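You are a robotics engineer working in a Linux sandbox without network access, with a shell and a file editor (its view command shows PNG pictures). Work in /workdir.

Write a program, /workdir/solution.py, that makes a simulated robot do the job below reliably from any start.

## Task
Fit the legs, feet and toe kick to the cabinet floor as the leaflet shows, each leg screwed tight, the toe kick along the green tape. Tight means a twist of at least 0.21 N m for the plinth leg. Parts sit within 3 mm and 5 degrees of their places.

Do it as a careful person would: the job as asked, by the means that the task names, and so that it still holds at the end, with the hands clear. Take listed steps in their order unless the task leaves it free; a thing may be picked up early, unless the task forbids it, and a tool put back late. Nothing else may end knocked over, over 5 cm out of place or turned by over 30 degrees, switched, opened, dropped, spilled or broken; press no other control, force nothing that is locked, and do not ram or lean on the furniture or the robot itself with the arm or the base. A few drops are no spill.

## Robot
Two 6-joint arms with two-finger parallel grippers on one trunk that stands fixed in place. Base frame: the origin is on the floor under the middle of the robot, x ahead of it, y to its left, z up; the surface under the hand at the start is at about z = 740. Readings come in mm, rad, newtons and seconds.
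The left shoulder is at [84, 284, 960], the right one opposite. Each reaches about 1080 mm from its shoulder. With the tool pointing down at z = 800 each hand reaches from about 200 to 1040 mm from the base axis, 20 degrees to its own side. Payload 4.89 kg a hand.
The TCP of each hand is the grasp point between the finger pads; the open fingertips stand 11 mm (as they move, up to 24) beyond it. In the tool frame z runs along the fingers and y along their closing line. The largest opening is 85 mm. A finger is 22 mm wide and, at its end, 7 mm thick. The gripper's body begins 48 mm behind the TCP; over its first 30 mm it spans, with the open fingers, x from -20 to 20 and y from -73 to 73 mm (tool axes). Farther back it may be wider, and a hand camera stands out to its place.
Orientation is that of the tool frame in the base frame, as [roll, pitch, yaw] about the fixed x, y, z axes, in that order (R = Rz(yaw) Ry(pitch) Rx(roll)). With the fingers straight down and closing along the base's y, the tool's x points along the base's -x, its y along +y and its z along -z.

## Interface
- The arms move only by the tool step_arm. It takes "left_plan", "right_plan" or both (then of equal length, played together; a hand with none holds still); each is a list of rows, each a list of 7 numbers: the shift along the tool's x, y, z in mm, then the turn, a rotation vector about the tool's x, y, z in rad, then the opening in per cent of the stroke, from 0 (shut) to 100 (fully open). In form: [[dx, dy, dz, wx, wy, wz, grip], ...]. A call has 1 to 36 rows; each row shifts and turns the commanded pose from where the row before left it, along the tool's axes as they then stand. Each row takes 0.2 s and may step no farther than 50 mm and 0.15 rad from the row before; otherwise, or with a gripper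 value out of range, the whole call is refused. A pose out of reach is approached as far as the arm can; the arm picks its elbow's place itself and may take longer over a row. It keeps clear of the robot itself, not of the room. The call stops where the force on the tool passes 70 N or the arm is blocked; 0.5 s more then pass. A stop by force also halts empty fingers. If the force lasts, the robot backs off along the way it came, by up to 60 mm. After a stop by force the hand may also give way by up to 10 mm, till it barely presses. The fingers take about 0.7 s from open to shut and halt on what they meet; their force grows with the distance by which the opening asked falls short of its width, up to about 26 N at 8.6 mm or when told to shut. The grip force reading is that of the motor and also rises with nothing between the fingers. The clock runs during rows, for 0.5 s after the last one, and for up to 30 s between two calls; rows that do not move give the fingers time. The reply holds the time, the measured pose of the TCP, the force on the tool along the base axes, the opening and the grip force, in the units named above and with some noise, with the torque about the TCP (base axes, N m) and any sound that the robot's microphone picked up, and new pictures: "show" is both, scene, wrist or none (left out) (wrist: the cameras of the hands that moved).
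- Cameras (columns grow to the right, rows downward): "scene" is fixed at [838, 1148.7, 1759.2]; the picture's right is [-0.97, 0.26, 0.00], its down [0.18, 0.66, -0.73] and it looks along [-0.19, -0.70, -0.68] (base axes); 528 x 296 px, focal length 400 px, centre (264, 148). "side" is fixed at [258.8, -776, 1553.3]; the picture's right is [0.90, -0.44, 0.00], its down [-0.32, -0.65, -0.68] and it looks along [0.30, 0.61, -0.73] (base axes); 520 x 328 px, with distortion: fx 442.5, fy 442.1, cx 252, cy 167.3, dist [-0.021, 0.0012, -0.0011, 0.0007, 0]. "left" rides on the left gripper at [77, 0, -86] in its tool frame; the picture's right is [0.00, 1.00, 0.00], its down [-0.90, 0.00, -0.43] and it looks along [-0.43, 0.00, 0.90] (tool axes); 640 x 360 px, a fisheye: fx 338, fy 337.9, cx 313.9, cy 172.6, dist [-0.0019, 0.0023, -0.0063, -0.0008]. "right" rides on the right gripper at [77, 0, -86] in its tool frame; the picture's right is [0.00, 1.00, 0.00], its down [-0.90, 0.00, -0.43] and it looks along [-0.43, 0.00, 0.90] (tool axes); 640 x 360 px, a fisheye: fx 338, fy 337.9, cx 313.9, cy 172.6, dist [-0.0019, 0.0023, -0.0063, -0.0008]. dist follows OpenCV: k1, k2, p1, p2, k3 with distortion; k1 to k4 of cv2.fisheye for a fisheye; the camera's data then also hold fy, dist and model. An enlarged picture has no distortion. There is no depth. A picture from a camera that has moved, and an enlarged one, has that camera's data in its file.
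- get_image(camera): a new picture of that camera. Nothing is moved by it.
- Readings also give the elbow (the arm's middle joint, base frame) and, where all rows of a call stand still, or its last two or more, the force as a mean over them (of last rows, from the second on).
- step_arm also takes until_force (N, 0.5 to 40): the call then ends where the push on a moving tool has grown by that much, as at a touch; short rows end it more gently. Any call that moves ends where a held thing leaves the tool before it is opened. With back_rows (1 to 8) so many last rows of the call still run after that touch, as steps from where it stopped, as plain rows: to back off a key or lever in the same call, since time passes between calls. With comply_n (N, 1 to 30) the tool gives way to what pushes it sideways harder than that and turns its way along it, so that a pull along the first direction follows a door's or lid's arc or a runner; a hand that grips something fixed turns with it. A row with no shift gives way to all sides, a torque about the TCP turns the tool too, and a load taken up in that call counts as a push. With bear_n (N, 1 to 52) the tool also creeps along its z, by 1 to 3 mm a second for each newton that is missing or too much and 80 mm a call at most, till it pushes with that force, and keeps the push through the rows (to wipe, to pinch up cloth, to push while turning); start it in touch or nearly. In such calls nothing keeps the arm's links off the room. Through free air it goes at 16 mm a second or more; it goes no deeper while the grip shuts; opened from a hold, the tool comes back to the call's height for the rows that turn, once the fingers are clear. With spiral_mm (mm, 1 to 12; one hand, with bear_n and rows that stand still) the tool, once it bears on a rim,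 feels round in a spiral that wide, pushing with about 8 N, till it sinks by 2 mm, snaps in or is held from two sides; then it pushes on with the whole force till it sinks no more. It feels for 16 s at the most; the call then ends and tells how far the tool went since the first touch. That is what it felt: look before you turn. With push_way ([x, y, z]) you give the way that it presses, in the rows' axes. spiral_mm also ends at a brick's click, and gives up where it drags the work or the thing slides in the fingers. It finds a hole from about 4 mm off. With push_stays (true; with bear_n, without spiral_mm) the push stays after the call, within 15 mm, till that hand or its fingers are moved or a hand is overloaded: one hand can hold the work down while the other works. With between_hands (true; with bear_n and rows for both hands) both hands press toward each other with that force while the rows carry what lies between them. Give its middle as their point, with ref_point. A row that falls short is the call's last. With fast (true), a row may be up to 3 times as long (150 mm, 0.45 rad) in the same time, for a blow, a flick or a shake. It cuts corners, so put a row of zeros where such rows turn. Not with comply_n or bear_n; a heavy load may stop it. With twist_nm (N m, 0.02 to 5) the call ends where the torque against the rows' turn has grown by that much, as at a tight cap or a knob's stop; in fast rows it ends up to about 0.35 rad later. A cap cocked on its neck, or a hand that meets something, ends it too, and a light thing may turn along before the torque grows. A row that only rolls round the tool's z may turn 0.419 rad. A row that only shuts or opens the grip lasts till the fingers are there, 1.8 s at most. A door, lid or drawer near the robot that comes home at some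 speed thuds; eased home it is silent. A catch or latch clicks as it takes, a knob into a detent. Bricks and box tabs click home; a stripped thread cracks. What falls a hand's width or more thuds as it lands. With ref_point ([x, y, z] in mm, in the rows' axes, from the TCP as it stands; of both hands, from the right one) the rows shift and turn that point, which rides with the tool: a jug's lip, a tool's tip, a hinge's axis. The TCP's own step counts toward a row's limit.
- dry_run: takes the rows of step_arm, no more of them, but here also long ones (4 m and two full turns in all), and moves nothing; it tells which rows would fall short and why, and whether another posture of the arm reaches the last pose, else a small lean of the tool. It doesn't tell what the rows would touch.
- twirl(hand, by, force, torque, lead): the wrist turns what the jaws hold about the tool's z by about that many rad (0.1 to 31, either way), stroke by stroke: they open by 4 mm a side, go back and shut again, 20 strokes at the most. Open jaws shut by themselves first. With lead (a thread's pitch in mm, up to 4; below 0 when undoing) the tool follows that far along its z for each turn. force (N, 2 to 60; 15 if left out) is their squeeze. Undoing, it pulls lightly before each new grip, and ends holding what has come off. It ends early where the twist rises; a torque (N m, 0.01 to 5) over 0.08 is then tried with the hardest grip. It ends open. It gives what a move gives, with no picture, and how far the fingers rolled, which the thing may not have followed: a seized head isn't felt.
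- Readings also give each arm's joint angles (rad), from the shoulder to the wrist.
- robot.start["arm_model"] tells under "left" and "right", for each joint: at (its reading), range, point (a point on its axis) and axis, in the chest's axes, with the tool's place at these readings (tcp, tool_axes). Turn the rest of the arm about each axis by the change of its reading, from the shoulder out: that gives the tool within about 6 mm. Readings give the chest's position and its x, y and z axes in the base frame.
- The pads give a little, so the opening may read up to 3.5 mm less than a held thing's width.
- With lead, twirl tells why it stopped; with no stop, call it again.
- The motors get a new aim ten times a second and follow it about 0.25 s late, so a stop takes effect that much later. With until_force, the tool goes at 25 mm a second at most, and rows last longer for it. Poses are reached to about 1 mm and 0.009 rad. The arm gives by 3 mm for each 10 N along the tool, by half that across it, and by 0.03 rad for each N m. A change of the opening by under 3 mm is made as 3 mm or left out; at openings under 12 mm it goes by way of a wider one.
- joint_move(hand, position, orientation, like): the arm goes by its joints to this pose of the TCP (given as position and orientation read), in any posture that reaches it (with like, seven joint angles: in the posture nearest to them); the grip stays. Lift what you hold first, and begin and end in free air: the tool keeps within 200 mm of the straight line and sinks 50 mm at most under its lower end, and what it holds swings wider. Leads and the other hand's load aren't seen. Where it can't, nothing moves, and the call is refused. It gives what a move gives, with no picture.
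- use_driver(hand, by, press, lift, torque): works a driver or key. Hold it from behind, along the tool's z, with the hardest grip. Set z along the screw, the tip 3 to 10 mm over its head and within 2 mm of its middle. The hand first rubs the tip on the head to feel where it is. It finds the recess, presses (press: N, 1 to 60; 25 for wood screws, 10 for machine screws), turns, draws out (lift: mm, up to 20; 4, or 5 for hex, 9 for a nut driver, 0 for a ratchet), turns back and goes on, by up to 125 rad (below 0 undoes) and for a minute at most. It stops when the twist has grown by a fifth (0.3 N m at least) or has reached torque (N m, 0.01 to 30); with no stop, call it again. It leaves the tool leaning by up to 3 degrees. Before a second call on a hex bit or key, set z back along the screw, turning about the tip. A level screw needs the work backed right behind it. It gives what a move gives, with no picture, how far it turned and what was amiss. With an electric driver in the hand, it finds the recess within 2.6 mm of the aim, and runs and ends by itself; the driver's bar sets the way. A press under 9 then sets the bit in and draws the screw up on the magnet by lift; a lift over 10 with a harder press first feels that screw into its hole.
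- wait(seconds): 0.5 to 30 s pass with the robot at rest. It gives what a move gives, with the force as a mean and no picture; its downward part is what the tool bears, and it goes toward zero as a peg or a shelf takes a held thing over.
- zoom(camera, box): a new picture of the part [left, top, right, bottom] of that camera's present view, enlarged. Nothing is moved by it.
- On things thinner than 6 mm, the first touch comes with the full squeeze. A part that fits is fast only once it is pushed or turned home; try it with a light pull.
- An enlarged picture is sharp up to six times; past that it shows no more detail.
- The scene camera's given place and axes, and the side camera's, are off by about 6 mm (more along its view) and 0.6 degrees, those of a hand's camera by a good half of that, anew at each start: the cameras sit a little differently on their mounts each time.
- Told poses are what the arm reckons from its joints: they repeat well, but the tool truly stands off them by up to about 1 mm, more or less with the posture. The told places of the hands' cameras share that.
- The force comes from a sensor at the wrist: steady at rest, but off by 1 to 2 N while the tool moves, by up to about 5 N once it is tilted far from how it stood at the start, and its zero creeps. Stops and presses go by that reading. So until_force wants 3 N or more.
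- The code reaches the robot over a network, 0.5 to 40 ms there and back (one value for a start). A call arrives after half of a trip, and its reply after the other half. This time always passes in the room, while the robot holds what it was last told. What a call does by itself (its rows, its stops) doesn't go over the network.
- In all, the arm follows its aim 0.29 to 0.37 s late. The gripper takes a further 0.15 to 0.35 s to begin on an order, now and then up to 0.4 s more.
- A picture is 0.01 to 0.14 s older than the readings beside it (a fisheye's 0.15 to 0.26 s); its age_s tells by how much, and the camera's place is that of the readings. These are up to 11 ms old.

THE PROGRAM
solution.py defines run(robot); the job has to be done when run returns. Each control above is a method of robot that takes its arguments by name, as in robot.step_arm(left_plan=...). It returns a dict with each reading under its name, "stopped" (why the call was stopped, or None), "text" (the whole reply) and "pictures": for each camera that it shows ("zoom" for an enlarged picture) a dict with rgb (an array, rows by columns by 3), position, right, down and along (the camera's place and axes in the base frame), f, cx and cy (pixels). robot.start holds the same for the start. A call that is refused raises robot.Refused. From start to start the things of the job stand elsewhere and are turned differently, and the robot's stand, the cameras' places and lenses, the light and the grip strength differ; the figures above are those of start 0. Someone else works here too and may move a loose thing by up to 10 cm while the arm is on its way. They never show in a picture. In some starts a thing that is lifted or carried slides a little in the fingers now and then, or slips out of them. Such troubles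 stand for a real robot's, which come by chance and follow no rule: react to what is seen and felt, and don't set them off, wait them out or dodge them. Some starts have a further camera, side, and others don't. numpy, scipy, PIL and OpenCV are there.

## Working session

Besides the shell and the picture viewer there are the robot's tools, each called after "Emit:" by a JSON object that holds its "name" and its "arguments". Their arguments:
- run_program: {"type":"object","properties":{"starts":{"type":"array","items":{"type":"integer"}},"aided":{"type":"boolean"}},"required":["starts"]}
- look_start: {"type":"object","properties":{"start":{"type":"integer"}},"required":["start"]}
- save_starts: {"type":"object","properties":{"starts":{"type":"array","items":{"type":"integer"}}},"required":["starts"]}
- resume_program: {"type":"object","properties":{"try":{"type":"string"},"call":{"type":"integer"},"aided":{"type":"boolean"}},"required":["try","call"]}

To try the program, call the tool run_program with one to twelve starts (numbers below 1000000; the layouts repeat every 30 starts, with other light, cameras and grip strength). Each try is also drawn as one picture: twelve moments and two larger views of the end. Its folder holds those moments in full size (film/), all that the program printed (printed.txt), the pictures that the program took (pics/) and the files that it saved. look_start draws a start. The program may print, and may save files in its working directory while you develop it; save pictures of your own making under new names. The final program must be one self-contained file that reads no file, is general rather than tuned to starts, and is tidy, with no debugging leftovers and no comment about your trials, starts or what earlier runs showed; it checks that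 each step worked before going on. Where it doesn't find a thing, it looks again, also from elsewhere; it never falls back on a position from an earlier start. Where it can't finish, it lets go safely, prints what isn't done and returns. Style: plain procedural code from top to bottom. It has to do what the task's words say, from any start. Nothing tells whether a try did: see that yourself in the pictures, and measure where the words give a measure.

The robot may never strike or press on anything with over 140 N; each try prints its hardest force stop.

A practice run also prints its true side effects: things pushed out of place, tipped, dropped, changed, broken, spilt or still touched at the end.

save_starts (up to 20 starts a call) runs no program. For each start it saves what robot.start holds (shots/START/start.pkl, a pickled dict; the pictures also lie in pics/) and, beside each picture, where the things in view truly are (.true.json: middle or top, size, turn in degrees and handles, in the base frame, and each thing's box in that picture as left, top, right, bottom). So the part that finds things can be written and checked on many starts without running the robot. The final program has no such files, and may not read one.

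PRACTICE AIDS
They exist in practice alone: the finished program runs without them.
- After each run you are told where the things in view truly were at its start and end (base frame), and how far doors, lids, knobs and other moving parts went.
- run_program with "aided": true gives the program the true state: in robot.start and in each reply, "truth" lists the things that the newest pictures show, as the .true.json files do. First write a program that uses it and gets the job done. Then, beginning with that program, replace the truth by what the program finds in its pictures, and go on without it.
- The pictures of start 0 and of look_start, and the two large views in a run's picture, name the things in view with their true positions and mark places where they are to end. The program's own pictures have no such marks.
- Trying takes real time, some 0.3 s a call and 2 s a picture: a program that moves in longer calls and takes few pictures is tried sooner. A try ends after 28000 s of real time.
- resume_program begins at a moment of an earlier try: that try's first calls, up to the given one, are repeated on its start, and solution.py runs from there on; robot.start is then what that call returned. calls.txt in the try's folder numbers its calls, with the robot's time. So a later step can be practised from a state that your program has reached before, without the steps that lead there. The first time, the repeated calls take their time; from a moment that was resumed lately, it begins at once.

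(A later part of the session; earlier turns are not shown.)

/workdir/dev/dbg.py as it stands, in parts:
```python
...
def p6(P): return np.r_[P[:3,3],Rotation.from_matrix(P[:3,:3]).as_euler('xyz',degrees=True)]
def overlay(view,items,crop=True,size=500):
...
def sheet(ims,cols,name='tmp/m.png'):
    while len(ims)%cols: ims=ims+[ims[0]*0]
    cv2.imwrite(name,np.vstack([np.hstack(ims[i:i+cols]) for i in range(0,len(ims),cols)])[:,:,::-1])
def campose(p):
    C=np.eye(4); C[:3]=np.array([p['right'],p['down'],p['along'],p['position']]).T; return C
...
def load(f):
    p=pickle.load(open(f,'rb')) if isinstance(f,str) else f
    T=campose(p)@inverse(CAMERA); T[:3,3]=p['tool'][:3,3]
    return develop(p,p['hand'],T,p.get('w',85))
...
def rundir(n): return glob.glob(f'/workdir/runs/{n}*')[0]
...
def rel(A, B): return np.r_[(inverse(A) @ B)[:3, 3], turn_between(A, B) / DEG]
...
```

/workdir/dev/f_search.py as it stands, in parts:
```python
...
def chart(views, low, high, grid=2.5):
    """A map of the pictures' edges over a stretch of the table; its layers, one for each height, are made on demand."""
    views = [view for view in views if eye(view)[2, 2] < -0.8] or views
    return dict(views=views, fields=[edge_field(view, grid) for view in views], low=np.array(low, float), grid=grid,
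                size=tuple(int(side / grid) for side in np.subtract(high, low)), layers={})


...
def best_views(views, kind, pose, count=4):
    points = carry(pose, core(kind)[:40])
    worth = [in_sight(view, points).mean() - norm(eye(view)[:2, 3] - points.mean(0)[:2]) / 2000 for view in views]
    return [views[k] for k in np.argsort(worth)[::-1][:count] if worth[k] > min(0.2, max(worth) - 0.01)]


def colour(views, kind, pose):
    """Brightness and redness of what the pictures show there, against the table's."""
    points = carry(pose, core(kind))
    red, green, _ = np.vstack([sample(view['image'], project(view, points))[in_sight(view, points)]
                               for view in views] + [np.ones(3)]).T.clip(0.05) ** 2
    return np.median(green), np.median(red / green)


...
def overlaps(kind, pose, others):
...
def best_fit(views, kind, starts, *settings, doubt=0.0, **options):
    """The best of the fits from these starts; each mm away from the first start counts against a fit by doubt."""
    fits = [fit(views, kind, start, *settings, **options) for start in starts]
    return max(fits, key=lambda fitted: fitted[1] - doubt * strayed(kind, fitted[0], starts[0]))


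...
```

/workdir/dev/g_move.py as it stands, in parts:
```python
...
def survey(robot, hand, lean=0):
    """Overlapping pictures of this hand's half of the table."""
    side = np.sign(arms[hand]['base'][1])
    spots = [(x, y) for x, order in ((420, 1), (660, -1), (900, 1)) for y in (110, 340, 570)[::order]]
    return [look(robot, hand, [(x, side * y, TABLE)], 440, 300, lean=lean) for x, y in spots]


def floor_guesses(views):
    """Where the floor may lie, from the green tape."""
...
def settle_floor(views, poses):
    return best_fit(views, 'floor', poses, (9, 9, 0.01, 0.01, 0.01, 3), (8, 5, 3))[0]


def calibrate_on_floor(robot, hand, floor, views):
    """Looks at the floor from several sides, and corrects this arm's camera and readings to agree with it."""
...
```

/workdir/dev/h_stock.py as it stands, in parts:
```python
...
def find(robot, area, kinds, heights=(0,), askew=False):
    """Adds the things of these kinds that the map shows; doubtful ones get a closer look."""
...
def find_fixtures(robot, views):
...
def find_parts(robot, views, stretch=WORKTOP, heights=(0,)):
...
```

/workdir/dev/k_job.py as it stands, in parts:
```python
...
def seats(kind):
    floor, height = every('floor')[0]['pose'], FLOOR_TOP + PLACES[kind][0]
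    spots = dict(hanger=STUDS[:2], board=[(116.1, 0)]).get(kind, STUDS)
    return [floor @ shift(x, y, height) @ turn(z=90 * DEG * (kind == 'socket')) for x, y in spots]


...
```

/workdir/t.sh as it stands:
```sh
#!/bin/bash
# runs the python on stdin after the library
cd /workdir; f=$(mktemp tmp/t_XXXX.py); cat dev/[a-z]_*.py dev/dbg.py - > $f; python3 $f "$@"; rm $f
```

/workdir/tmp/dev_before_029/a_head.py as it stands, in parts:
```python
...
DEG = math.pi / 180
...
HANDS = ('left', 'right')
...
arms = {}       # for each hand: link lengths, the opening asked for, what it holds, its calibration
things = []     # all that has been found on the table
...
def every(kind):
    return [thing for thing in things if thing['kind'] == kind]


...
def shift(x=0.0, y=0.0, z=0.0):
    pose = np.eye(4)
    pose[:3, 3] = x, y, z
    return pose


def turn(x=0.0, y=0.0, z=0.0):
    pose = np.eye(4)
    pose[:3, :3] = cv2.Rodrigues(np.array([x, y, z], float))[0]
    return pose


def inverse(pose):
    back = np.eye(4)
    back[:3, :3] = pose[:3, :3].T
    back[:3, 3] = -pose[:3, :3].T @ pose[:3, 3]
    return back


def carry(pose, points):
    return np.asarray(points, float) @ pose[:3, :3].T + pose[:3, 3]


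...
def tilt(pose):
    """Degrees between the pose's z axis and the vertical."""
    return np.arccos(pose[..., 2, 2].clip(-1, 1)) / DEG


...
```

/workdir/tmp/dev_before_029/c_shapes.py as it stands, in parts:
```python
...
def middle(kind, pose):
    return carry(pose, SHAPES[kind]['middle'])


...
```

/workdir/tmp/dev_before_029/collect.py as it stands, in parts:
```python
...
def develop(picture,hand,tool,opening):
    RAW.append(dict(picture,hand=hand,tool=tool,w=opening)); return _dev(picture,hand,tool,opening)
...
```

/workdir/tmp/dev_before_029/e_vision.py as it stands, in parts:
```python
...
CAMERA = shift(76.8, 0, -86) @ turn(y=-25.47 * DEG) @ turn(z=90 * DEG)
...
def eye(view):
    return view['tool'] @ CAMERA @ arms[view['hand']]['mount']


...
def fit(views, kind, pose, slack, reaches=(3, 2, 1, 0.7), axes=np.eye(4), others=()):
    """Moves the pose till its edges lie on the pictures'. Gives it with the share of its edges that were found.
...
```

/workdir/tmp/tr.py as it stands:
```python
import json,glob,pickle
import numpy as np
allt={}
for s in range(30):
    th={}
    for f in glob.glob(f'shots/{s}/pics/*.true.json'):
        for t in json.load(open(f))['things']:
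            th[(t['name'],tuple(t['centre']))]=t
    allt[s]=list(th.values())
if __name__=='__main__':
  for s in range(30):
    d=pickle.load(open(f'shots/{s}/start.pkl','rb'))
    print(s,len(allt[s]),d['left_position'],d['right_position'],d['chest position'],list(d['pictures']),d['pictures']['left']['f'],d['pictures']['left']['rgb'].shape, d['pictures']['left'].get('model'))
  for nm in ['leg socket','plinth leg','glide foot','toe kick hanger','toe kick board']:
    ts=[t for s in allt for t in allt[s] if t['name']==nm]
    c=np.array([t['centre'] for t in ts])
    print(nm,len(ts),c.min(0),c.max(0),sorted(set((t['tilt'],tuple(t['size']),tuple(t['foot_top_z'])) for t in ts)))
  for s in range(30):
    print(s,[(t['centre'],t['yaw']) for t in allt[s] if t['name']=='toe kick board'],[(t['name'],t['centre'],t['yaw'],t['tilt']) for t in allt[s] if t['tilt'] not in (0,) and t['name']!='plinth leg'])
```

View /workdir/tmp/m.png

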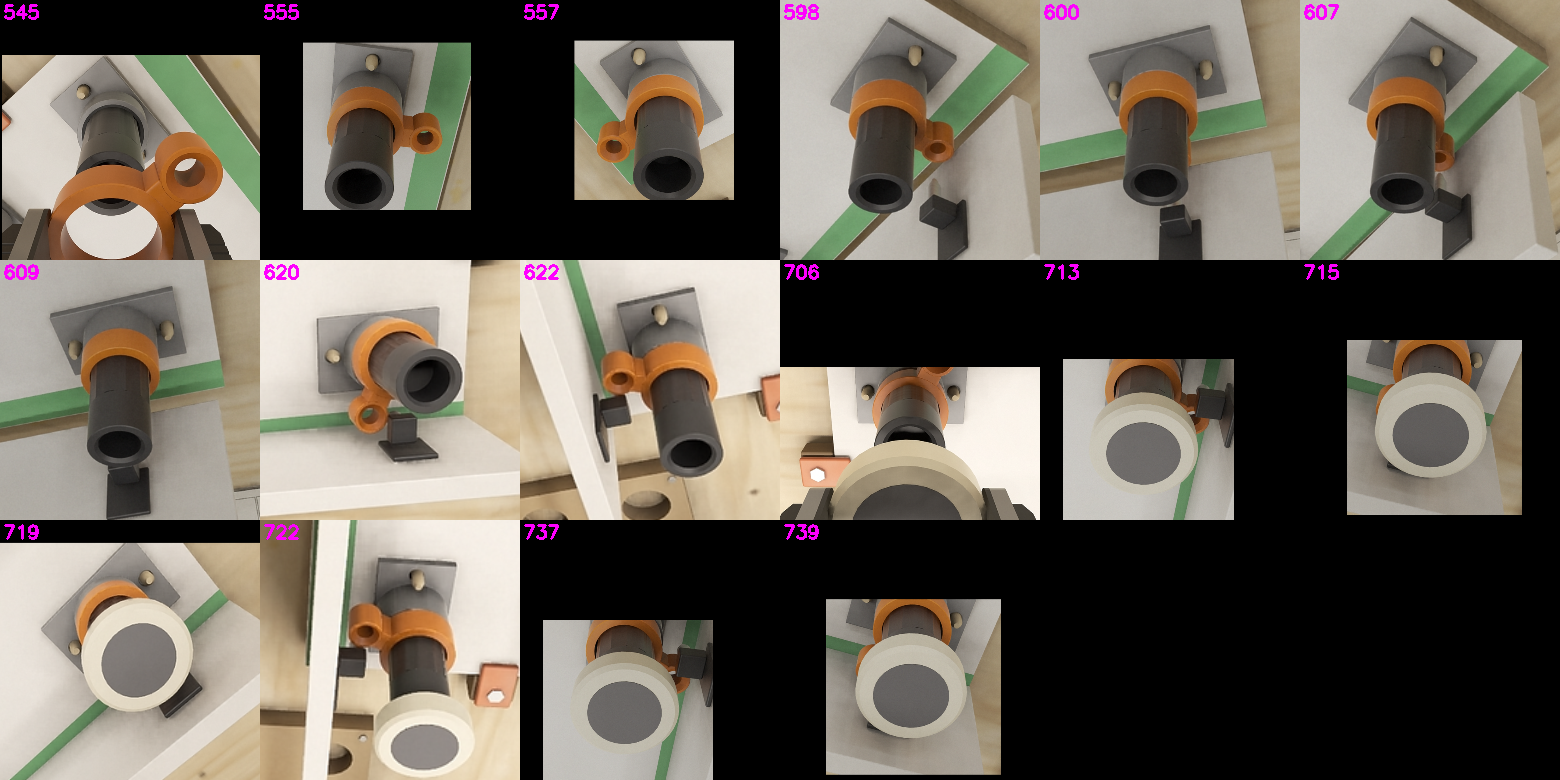

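```bash
cd /workdir && export OMP_NUM_THREADS=1; cat >> dev/dbg.py <<'E'
import json
def pics(run): return sorted(int(f.split('/')[-1].split('_')[0]) for f in glob.glob(rundir(run)+'/pics/*zoom.png'))
def pv(run,n,hand,w=85):
    f=rundir(run)+f'/pics/{n:03d}_zoom.'; p=json.load(open(f+'json')); p['rgb']=np.ascontiguousarray(cv2.imread(f+'png')[:,:,::-1])
    C=campose(p); C[:3,:3]=Rotation.from_matrix(C[:3,:3]).as_matrix()
    return develop(p,hand,shift(*arms[hand]['correction'])@C@inverse(CAMERA),w)
def replay_calibration(run):
    global look
    N=iter(pics(run)); keep=look; things.clear()
    look=lambda robot,hand,*a,**k: pv(run,next(N),hand)
    for hand in HANDS: arms[hand].update(mount=np.eye(4), correction=np.zeros(3))
    seen={hand: survey(None,hand) for hand in HANDS}; views=seen['left']+seen['right']
    floor=dict(kind='floor',pose=settle_floor(views,floor_guesses(views))); things.append(floor)
    for hand in HANDS[::-1]: calibrate_on_floor(None,hand,floor,seen[hand])
    look=keep
    return seen['left']+seen['right'],list(N)
E
sed -n '535,575p' runs/030_start1002/calls.txt | tr '\n' ';'; ./t.sh <<'E'
R='030_start1002'
V,rest=replay_calibration(R); print(p6(things[0]['pose']),[(p6(arms[h]['mount']),arms[h]['correction']) for h in HANDS])
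for kind in ('socket','leg','hanger'):
    for s in seats(kind): things.append(dict(kind=kind,pose=s))
pickle.dump((things,arms),open('tmp/r1002.pkl','wb'))
S=seats('board')[0]; print('seat',p6(S)); ims=[]
for ns in ((598,600),(607,609)):
    views=[pv(R,n,'left') for n in ns]
    for dy in (-6,-3,0,3,6):
      for dz in (36,40,44):
        P,sh=fit(views,'board',shift(0,dy,dz)@S,(4,4,4,2,2,2),(4,2.5,1.5,0.8,0.5),others=things); print(ns,dy,dz,rel(S,P),round(sh,2),'pin',carry(inverse(S)@P,(-19.5,125,27.5))-(-19.5,125,27.5))
    ims+=[overlay(v,[('board',shift(z=40)@S),('floor',things[0]['pose'])],False,640) for v in views]
sheet(ims,2)
E
```

```text
535 1768.5 s step_arm;536 1769.5 s step_arm;537 1770.6 s step_arm;538 1771.6 s step_arm;539 1773.1 s step_arm;540 1774.9 s step_arm;541 1780.9 s step_arm;542 1785.7 s step_arm;543 1785.7 s zoom;544 1788.4 s step_arm;545 1788.4 s zoom;546 1792.8 s step_arm;547 1797.8 s step_arm;548 1801.2 s step_arm;549 1818.4 s step_arm;550 1820.9 s step_arm;551 1825.6 s step_arm;552 1825.6 s zoom;553 1828.3 s step_arm;554 1828.3 s zoom;555 1832.7 s step_arm;556 1837.8 s step_arm;557 1838.9 s step_arm;558 1839.9 s step_arm;559 1843.0 s step_arm;560 1846.7 s step_arm;561 1847.9 s step_arm;562 1849.6 s step_arm;563 1853.7 s step_arm;564 1855.4 s step_arm;565 1855.4 s zoom;566 1859.1 s step_arm;567 1859.1 s zoom;568 1865.8 s step_arm;569 1865.8 s zoom;570 1870.1 s step_arm;571 1870.1 s zoom;572 1871.9 s step_arm;573 1874.2 s step_arm;574 1874.2 s zoom;575 1877.3 s step_arm;[738.24 -79.97 740.     0.     0.    -0.05] [(array([ 2.83,  1.48,  4.15,  0.19, -0.28,  0.15]), array([-1.44,  1.21,  0.67])), (array([ 0.85,  1.71,  5.69, -0.07, -0.18, -0.08]), array([0.  , 0.  , 0.32]))]
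seat [854.34 -80.08 757.99   0.     0.    -0.05]
(598, 600) -6 36 [-1.32  0.26 38.33  0.06 -0.49  0.23] 0.72 pin [-2.05  0.15 38.3 ]
(598, 600) -6 40 [-1.34  0.27 38.38  0.06 -0.51  0.23] 0.71 pin [-2.09  0.16 38.34]
(598, 600) -6 44 [-3.12 -6.46 40.36 -0.09  6.21  0.12] 0.35 pin [-0.29 -6.46 42.13]
(598, 600) -3 36 [-1.33  0.3  38.35  0.07 -0.5   0.23] 0.71 pin [-2.08  0.18 38.33]
(598, 600) -3 40 [-1.36  0.33 38.42  0.07 -0.53  0.24] 0.71 pin [-2.13  0.21 38.39]
(598, 600) -3 44 [-4.9   0.39 43.32  0.34  4.92  0.41] 0.34 pin [-3.34  0.09 45.67]
(598, 600) 0 36 [-1.34  0.34 38.38  0.07 -0.52  0.24] 0.71 pin [-2.11  0.22 38.36]
(598, 600) 0 40 [-1.37  0.38 38.45  0.07 -0.55  0.25] 0.71 pin [-2.17  0.25 38.43]
(598, 600) 0 44 [-4.66  0.14 42.89  0.19  5.22  0.31] 0.33 pin [-2.73 -0.06 45.  ]
(598, 600) 3 36 [-1.36  0.38 38.42  0.08 -0.54  0.24] 0.71 pin [-2.15  0.26 38.4 ]
(598, 600) 3 40 [-1.39  0.42 38.48  0.08 -0.57  0.25] 0.71 pin [-2.21  0.3  38.47]
(598, 600) 3 44 [-3.58  0.13 41.05 -0.31  6.11 -0.06] 0.35 pin [-0.44  0.3  42.28]
(598, 600) 6 36 [-2.33  8.19 39.74 -0.26 -0.84 -0.05] 0.5 pin [-2.62  8.33 38.89]
(598, 600) 6 40 [-2.51  8.02 40.05 -0.36 -0.87 -0.08] 0.5 pin [-2.74  8.21 38.97]
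(598, 600) 6 44 [-6.17  8.54 45.31 -0.11  4.54  0.08] 0.29 pin [-4.12  8.57 46.54]
(607, 609) -6 36 [-2.7  -4.93 34.19  0.42  2.14 -0.64] 0.22 pin [-0.25 -4.94 35.78]
(607, 609) -6 40 [-1.06 -5.18 38.55 -0.17 -0.58 -0.45] 0.21 pin [-0.37 -4.96 38.  ]
(607, 609) -6 44 [ 0.37 -5.18 43.38 -0.12 -0.76 -0.97] 0.18 pin [ 2.12 -4.81 42.88]
(607, 609) -3 36 [-0.03 -4.97 35.13  0.39 -0.22 -1.05] 0.27 pin [ 2.16 -4.82 35.92]
(607, 609) -3 40 [ 0.19 -5.07 37.13  0.03 -0.67 -1.01] 0.21 pin [ 2.07 -4.76 36.98]
(607, 609) -3 44 [ 0.34 -5.14 43.41 -0.11 -0.75 -0.96] 0.18 pin [ 2.08 -4.78 42.92]
(607, 609) 0 36 [-4.11  0.42 36.74  0.46  1.08 -0.24] 0.21 pin [-3.06  0.27 38.11]
(607, 609) 0 40 [-3.63  0.51 38.22  0.97  0.25 -0.2 ] 0.19 pin [-3.07  0.1  40.4 ]
(607, 609) 0 44 [-2.29 -0.94 45.12 -0.03 -0.68 -0.24] 0.14 pin [-2.09 -0.84 44.82]
(607, 609) 3 36 [-3.48  3.33 35.93 -0.84  2.52 -0.54] 0.19 pin [-1.11  3.9  34.89]
(607, 609) 3 40 [-2.69  5.26 38.76  0.6  -0.52 -0.71] 0.17 pin [-1.4  5.2 39.9]
(607, 609) 3 44 [-2.81  3.13 45.7  -0.57 -0.01 -0.76] 0.16 pin [-1.15  3.64 44.44]
(607, 609) 6 36 [-2.72  4.79 35.97 -0.98  2.14 -0.71] 0.18 pin [-0.17  5.48 34.5 ]
(607, 609) 6 40 [-1.64  6.46 38.52  0.3  -0.   -0.76] 0.14 pin [ 0.02  6.56 39.18]
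(607, 609) 6 44 [-0.32  6.43 43.1   0.32  0.09  0.13] 0.12 pin [-0.55  6.23 43.82]
```

View /workdir/tmp/m.png

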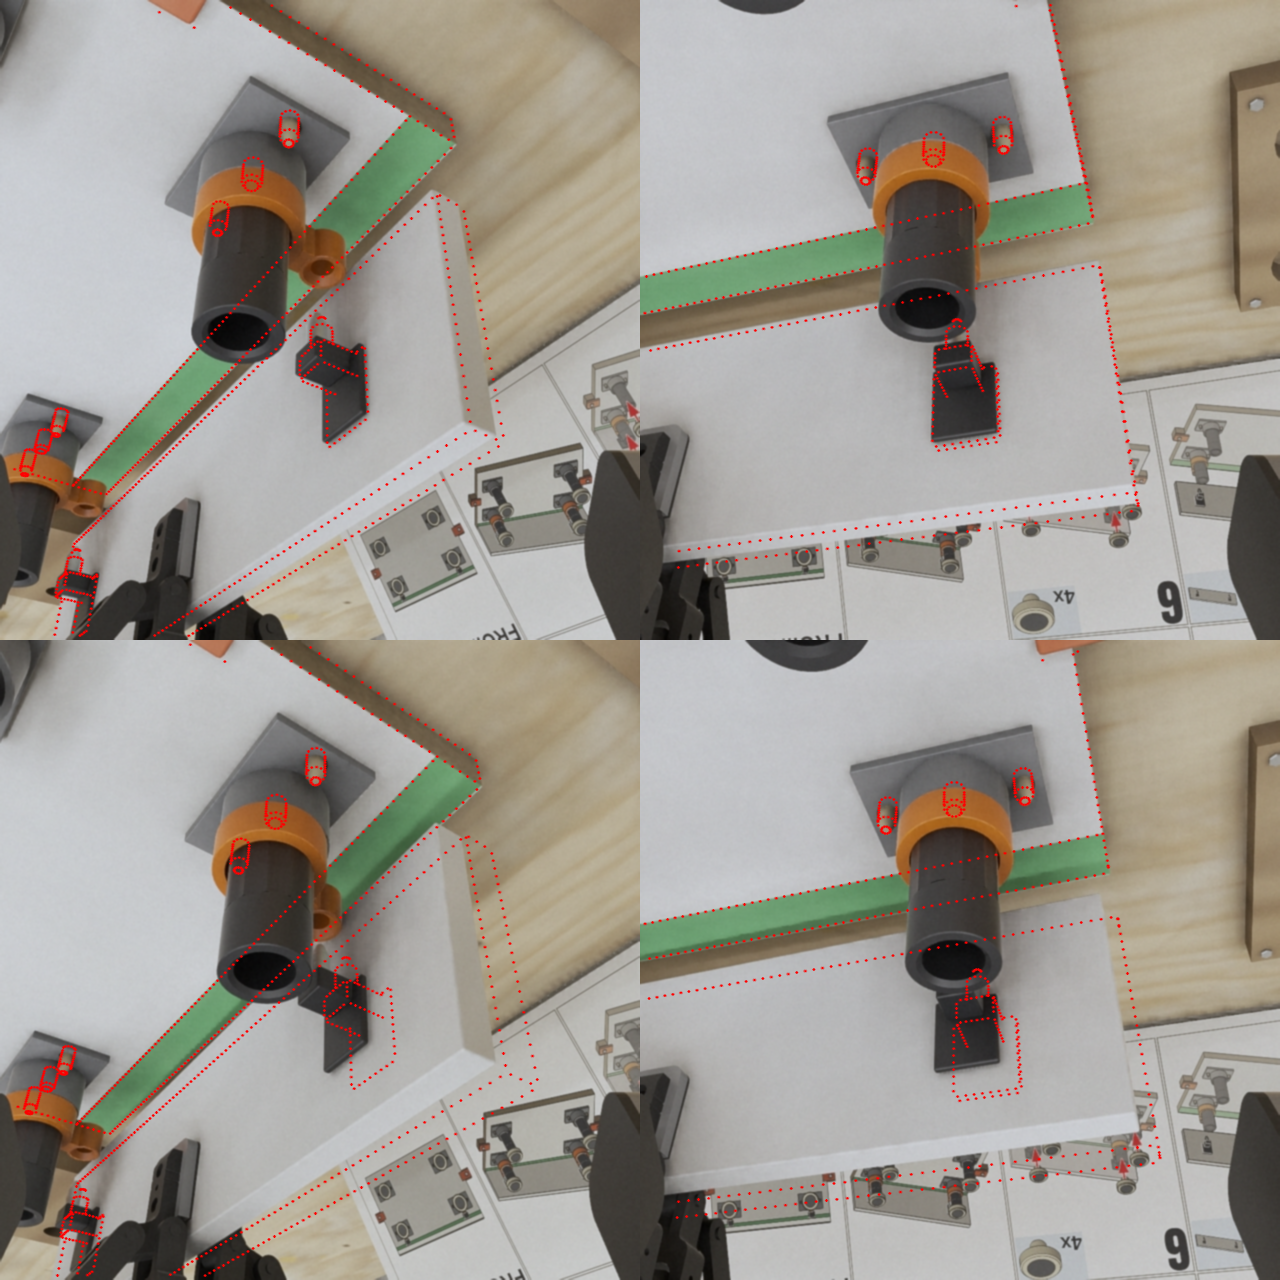

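```bash
cd /workdir && export OMP_NUM_THREADS=1; ./t.sh <<'E'
R='030_start1002'
t,a=pickle.load(open('tmp/r1002.pkl','rb')); things[:]=t; arms.update(a)
S=seats('board')[0]
v=pv(R,588,'right',30); print('hover tool',p6(v['tool']))
views=[pv(R,n,'left') for n in (607,609)]
P,sh=best_fit(views,'board',[shift(x,y,z)@S@turn(z=a*DEG) for x in (-8,0) for y in (-5,0,5) for z in (36,42) for a in (0,3,6)],(4,4,4,2,2,2),(6,4,2.5,1.5,0.8,0.5),others=things); print('second',rel(S,P),sh)
views=[pv(R,n,'left') for n in (598,600)]
closing=turn(z=-90*DEG); reaches=4, 2.5, 1.5, 0.8, 0.5
for off in ((0,0,40),(1,0,40),(-1,0,39),(1,0,41),(2,0,41)):
  pose=shift(*off)@S
  for yaw in (0,-7,7):
    P,sh=fit(views,'board',pose@turn(z=yaw*DEG),(4,1,4,.001,.001,4),reaches,axes=pose@closing); print(off,yaw,rel(S,P),round(sh,2))
# the board where it stood
for ns in ((583,585),):
    views=[pv(R,n,'right') for n in ns]
    for fl in (90,-90):
        P,sh=best_fit(views,'board',[shift(790,y,744)@turn(z=fl*DEG) for y in (-520,-511,-502)],(4,4,2,3,3,6),(6,4,2,1.2)); print(p6(P),sh)
sheet([cv2.resize(cv2.imread(rundir(R)+f'/pics/{n}_zoom.png')[:,:,::-1],(500,500)) for n in (583,585,588)],3)
E
```

```text
hover tool [ 789.08 -520.63  874.81  179.99   -0.08 -179.88]
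second [-4.53 -4.92 33.65 -0.03 -1.41  1.26] 0.7329716682434082
(0, 0, 40) 0 [-1.14 -0.48 37.84  0.   -0.    0.22] 0.63
(0, 0, 40) -7 [ 0.46  0.46 38.81 -0.   -0.   -7.2 ] 0.14
(0, 0, 40) 7 [-0.27  0.89 40.    0.    0.    7.18] 0.15
(1, 0, 40) 0 [-0.97 -0.64 37.68  0.    0.    0.2 ] 0.61
(1, 0, 40) -7 [ 0.66  0.37 39.02  0.   -0.   -7.22] 0.13
(1, 0, 40) 7 [ 0.85  1.16 39.33 -0.    0.    6.62] 0.15
(-1, 0, 39) 0 [-1.3  -0.31 38.01  0.   -0.    0.24] 0.68
(-1, 0, 39) -7 [-0.95  0.32 38.7  -0.    0.   -6.43] 0.15
(-1, 0, 39) 7 [-1.    1.4  39.87 -0.    0.    7.18] 0.15
(1, 0, 41) 0 [-0.98 -0.63 37.7   0.    0.    0.19] 0.6
(1, 0, 41) -7 [ 0.68  0.37 40.56 -0.    0.   -7.22] 0.12
(1, 0, 41) 7 [ 0.85  1.18 39.87 -0.    0.    6.64] 0.16
(2, 0, 41) 0 [-1.05 -0.32 38.04  0.    0.    0.21] 0.62
(2, 0, 41) -7 [ 2.37  0.3  40.71  0.   -0.   -6.47] 0.12
(2, 0, 41) 7 [ 2.04  1.22 39.35 -0.   -0.    6.73] 0.13
[ 788.85 -519.77  743.64   -0.08   -0.05   89.94] 0.75847989320755
[ 788.76 -520.31  743.65    0.07   -0.25  -90.05] 0.9076278209686279
```

View /workdir/tmp/m.png

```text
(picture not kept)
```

```bash
cd /workdir && export OMP_NUM_THREADS=1; ./t.sh <<'E'
R='030_start1005'
V,rest=replay_calibration(R); print(p6(things[0]['pose']),[(p6(arms[h]['mount']),arms[h]['correction']) for h in HANDS],rest[:60])
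def inspect(robot,part): print('   inspect',part['kind'],p6(part['pose']),middle(part['kind'],part['pose'])); return False
_c=candidates
def candidates(area,kind,*a):
    r=_c(area,kind,*a); print(kind,[(round(float(w),2),middle(kind,P).round().tolist(),round(tilt(P))) for w,P in r]); return r
find_fixtures(None,V); find_parts(None,V)
for t in things: print(t['kind'],p6(t['pose']))
pickle.dump((things,arms),open('tmp/r1005.pkl','wb'))
P=shift(879,182,740)@turn(z=90*DEG)
bv=best_views(V,'socket',P); print(colour(bv,'socket',P),fit(bv,'socket',P,(5,5,.01,.01,.01,8),(7.5,4,2,1.2),others=things)[1],overlaps('socket',P,things))
sheet([overlay(v,[(t['kind'],t['pose']) for t in things]+[('socket',P)],False,640) for v in bv],2)
E
```

```text
[ 590.67 -129.17  740.      0.01   -0.     -0.01] [(array([ 2.43,  4.03,  0.23, -0.22,  0.12,  0.04]), array([1.5 , 0.46, 0.34])), (array([-1.48, -4.37, -2.98, -0.44,  0.09, -0.03]), array([0.  , 0.  , 0.28]))] [79, 82, 86, 88, 92, 95, 98, 100, 102, 105, 107, 109, 112, 114, 117, 119, 121, 123, 126, 128, 130, 132, 136, 138, 140, 142, 144, 146, 149, 151, 153, 156, 158, 160, 163, 165, 167, 169, 171, 173, 177, 179, 181, 184, 186, 189, 191, 193, 195, 197, 201, 207, 215, 217, 219, 221, 224, 231, 240, 242]
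leaflet [(0.85, [945.0, -22.0, 873.0], 0), (0.85, [1182.0, 320.0, 873.0], 0), (0.87, [950.0, -221.0, 873.0], 0), (0.44, [820.0, -128.0, 873.0], 0), (0.44, [820.0, -147.0, 873.0], 0)]
leg_rack [(1.34, [734.0, 193.0, 747.0], 0), (0.42, [712.0, -432.0, 747.0], 0), (0.46, [704.0, -492.0, 747.0], 0), (0.43, [611.0, -480.0, 747.0], 0)]
foot_rack [(1.27, [704.0, -437.0, 753.0], 0), (0.55, [735.0, 201.0, 753.0], 0), (0.53, [739.0, 183.0, 753.0], 0)]
board [(1.14, [641.0, -560.0, 794.0], 0), (1.14, [641.0, -560.0, 794.0], 0), (1.13, [641.0, -560.0, 794.0], 0), (1.13, [641.0, -560.0, 794.0], 0), (1.1, [641.0, -560.0, 794.0], 0)]
   inspect board [ 640.91 -569.37  743.7    -0.     -0.    -89.97] [ 640.9  -560.32  793.69]
   inspect board [ 640.93 -569.38  743.72   -0.     -0.    -89.97] [ 640.93 -560.32  793.72]
   inspect board [ 640.92 -569.38  743.64    0.     -0.    -89.97] [ 640.92 -560.33  793.64]
   inspect board [ 640.89 -569.38  743.61    0.     -0.    -89.97] [ 640.89 -560.33  793.61]
   inspect board [ 640.91 -569.37  743.78   -0.     -0.    -89.97] [ 640.9  -560.32  793.78]
hanger [(1.43, [505.0, -669.0, 748.0], 0), (1.39, [564.0, -430.0, 748.0], 0)]
leg [(1.14, [382.0, 243.0, 756.0], 90), (1.14, [837.0, 369.0, 756.0], 90), (1.15, [581.0, 349.0, 756.0], 90), (1.12, [750.0, -62.0, 756.0], 90), (0.56, [887.0, 172.0, 783.0], 0), (0.75, [674.0, 635.0, 756.0], 90), (0.5, [888.0, 186.0, 756.0], 90), (0.7, [405.0, 249.0, 756.0], 90)]
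   inspect leg [ 537.59  346.66  756.    177.29   90.   -179.5 ] [580.52 349.06 756.  ]
   inspect leg [ 800.25  347.66  756.   -103.83   90.    -73.41] [837.33 369.43 756.  ]
   inspect leg [ 340.54  232.14  756.   -177.72   90.   -162.98] [382.12 243.08 756.  ]
   inspect leg [ 731.84 -100.46  756.   -159.59   90.    -95.  ] [750.29 -61.62 756.  ]
   inspect leg [631.03 635.26 756.    -0.    90.     0.  ] [674.03 635.27 756.  ]
   inspect leg [363.34 238.37 756.   -32.    90.   -17.46] [404.96 249.16 756.  ]
socket [(1.36, [880.0, 183.0, 753.0], 0), (1.41, [553.0, 191.0, 753.0], 0), (1.38, [365.0, 67.0, 753.0], 0), (1.37, [693.0, 347.0, 753.0], 0), (0.74, [892.0, 181.0, 768.0], 94), (0.75, [753.0, -60.0, 762.0], 94), (0.71, [739.0, -161.0, 765.0], 124), (0.76, [384.0, 248.0, 762.0], 94)]
foot [(1.4, [471.0, -433.0, 757.0], 0), (1.37, [906.0, -482.0, 757.0], 1), (1.37, [769.0, -264.0, 758.0], 0), (1.27, [739.0, -163.0, 757.0], 1), (1.07, [880.0, 183.0, 754.0], 2), (0.94, [697.0, 349.0, 753.0], 10), (0.93, [556.0, 195.0, 755.0], 11), (0.85, [367.0, 68.0, 754.0], 4)]
stand [(0.87, [641.0, -569.0, 751.0], 0), (0.75, [779.0, 645.0, 751.0], 0), (0.74, [710.0, 645.0, 751.0], 0), (0.74, [722.0, 645.0, 751.0], 0), (0.71, [830.0, 645.0, 751.0], 0)]
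leg [(1.14, [382.0, 243.0, 756.0], 90), (1.14, [837.0, 369.0, 756.0], 90), (1.15, [581.0, 349.0, 756.0], 90), (1.12, [750.0, -62.0, 756.0], 90), (0.88, [748.0, -63.0, 762.0], 90), (0.82, [581.0, 349.0, 762.0], 90), (0.65, [838.0, 370.0, 762.0], 90), (0.76, [383.0, 242.0, 762.0], 90)]
   inspect leg [ 537.59  346.66  756.    177.29   90.   -179.5 ] [580.52 349.06 756.  ]
   inspect leg [ 800.25  347.66  756.   -103.83   90.    -73.41] [837.33 369.43 756.  ]
   inspect leg [ 340.54  232.14  756.   -177.72   90.   -162.98] [382.12 243.08 756.  ]
   inspect leg [ 731.84 -100.46  756.   -159.59   90.    -95.  ] [750.29 -61.62 756.  ]
   inspect leg [ 729.3  -101.43  762.   -160.22   90.    -96.1 ] [748.07 -62.74 762.  ]
   inspect leg [538.13 346.57 762.   151.58  90.   155.07] [581.05 349.18 762.  ]
   inspect leg [341.45 231.03 762.   122.14  90.   136.74] [383.06 241.87 762.  ]
   inspect leg [800.71 347.45 762.   -40.22  90.    -9.07] [837.51 369.7  762.  ]
floor [ 590.67 -129.17  740.      0.01   -0.     -0.01]
leaflet [ 851.28 -223.19  740.      0.      0.      1.41]
wall [1074.05 -129.12  740.01    0.01   -0.     -0.04]
leg_rack [ 734.15  193.47  740.      0.     -0.   -179.99]
foot_rack [ 703.79 -436.75  740.      0.     -0.     -0.01]
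hanger [ 495.41 -664.13  740.      0.     -0.    -25.54]
hanger [ 573.66 -434.6   740.     -0.     -0.    156.7 ]
socket [553.49 190.54 740.    -0.    -0.   121.75]
foot [ 470.74 -432.91  740.31   -0.42   -0.25    0.  ]
socket [364.64  66.73 740.    -0.    -0.   153.79]
foot [ 769.19 -263.6   741.22    0.28    0.19   -0.01]
foot [ 905.82 -482.12  740.62    0.8     1.26    0.02]
socket [693.07 346.59 740.     0.     0.    22.11]
socket [880.33 182.53 740.     0.    -0.    90.25]
foot [ 738.42 -162.77  739.85   -0.85    0.44    0.  ]
stand [ 641.01 -569.23  740.     -0.     -0.     -0.03]
(np.float64(0.5541837538292071), np.float64(0.9560736074199031)) 0.7923693060874939 True
```

View /workdir/tmp/m.png

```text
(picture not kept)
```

```bash
cd /workdir && export OMP_NUM_THREADS=1; mkdir -p tmp/cal; for d in runs/0[123]*; do n=$(ls $d/pics/*zoom.png 2>/dev/null | wc -l); [ $n -ge 28 ] && echo -n "$(basename $d):$n "; done; echo; cat > tmp/lf.py <<'E'
import os
def stock_views(R):
    f=f'tmp/cal/{R}.pkl'
    if os.path.exists(f):
        t,a,hands=pickle.load(open(f,'rb')); things[:]=t; arms.update(a)
        return [pv(R,n,h) for n,h in hands]
    global pv0
    used=[]; pv0=globals()['pv']
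    def p(run,n,hand,w=85): used.append((n,hand)); return pv0(run,n,hand,w)
    globals()['pv']=p
    try: V,_=replay_calibration(R)
    finally: globals()['pv']=pv0
    pickle.dump((things,arms,used),open(f,'wb')); return V
def rundir(n): return f'/workdir/runs/{n}'
E
cat tmp/lf.py - > tmp/lf1.py <<'E'
for R in sys.argv[1:]:
    try: V=stock_views(R)
    except Exception as e: print(R,'no cal',repr(e)); continue
    k=int(R.split('start')[1])%30
    tr=[t for t in allt[k] if 'leaflet' in t['name']]
    floor=things[0]['pose']
    find(None, chart(V, floor[:2, 3] + (130, -600), floor[:2, 3] + (600, 600), 4), ['leaflet'])
    if not every('leaflet'): print(R,'NONE'); continue
    L=every('leaflet')[0]; c=middle('leaflet',L['pose'])
    r=[fit(V,'leaflet',L['pose']@shift(y=y),(5,5,.01,.01,.01,8),(12,4,2,1.2),others=things[:1]) for y in (-201,-100.5,0,100.5,201)]
    print(R,(c[:2]-tr[0]['centre'][:2]).round() if tr else c.round(),[round(s,2) for _,s in r],flush=True)
E
```

```text
011_start63:30 011_start64:30 011_start65:30 011_start66:30 011_start67:30 011_start68:30 011_start69:30 011_start70:30 011_start71:30 011_start72:30 011_start73:30 011_start74:30 012_start20:30 012_start21:30 012_start75:30 012_start76:30 012_start77:30 012_start78:30 012_start79:30 012_start82:30 012_start83:30 012_start84:30 012_start85:30 012_start86:30 013_start87:30 013_start88:30 013_start89:30 013_start90:30 013_start91:30 013_start92:30 014_start8:74 015_start8:61 018_start8:55 019_start120:172 019_start121:119 019_start122:405 019_start123:153 019_start124:115 019_start125:167 020_start126:36 020_start127:153 020_start128:149 020_start129:32 020_start130:169 020_start131:151 020_start132:32 020_start133:152 020_start134:28 020_start151:165 020_start152:28 020_start154:160 021_start126:62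 021_start129:66 021_start132:62 021_start134:62 021_start135:64 021_start136:56 021_start137:60 022_start138:530 022_start139:286 022_start140:108 022_start141:247 022_start142:465 022_start143:271 022_start144:564 022_start145:186 024_start146:284 024_start147:249 024_start148:279 024_start149:427 024_start182:269 024_start186:312 024_start189:594 024_start192:222 027_start314:145 027_start315:165 027_start316:141 027_start317:151 027_start328:149 027_start333:155 027_start341:94 027_start350:251 028_start315:167 028_start341:203 030_start1000:145 030_start1001:163 030_start1002:194 030_start1003:171 030_start1004:151 030_start1005:856 030_start1006:143 030_start1007:151 
```

```bash
cd /workdir && export OMP_NUM_THREADS=1; L=($(ls runs | grep -E "^0(19|20|21|22|24|27|28|30)_")); A=""; B=""; for i in "${!L[@]}"; do if (( i % 2 )); then A="$A ${L[$i]}"; else B="$B ${L[$i]}"; fi; done; echo $A > tmp/A.txt; echo $B > tmp/B.txt; (./t.sh $A < tmp/lf1.py > tmp/o1.txt 2>&1 & ./t.sh $B < tmp/lf1.py > tmp/o2.txt 2>&1; wait); cat tmp/o1.txt tmp/o2.txt
```

```text
Still running in the background as job /tmp/bash_jobs.1000/a9b5729be7df (pid 3766).
```

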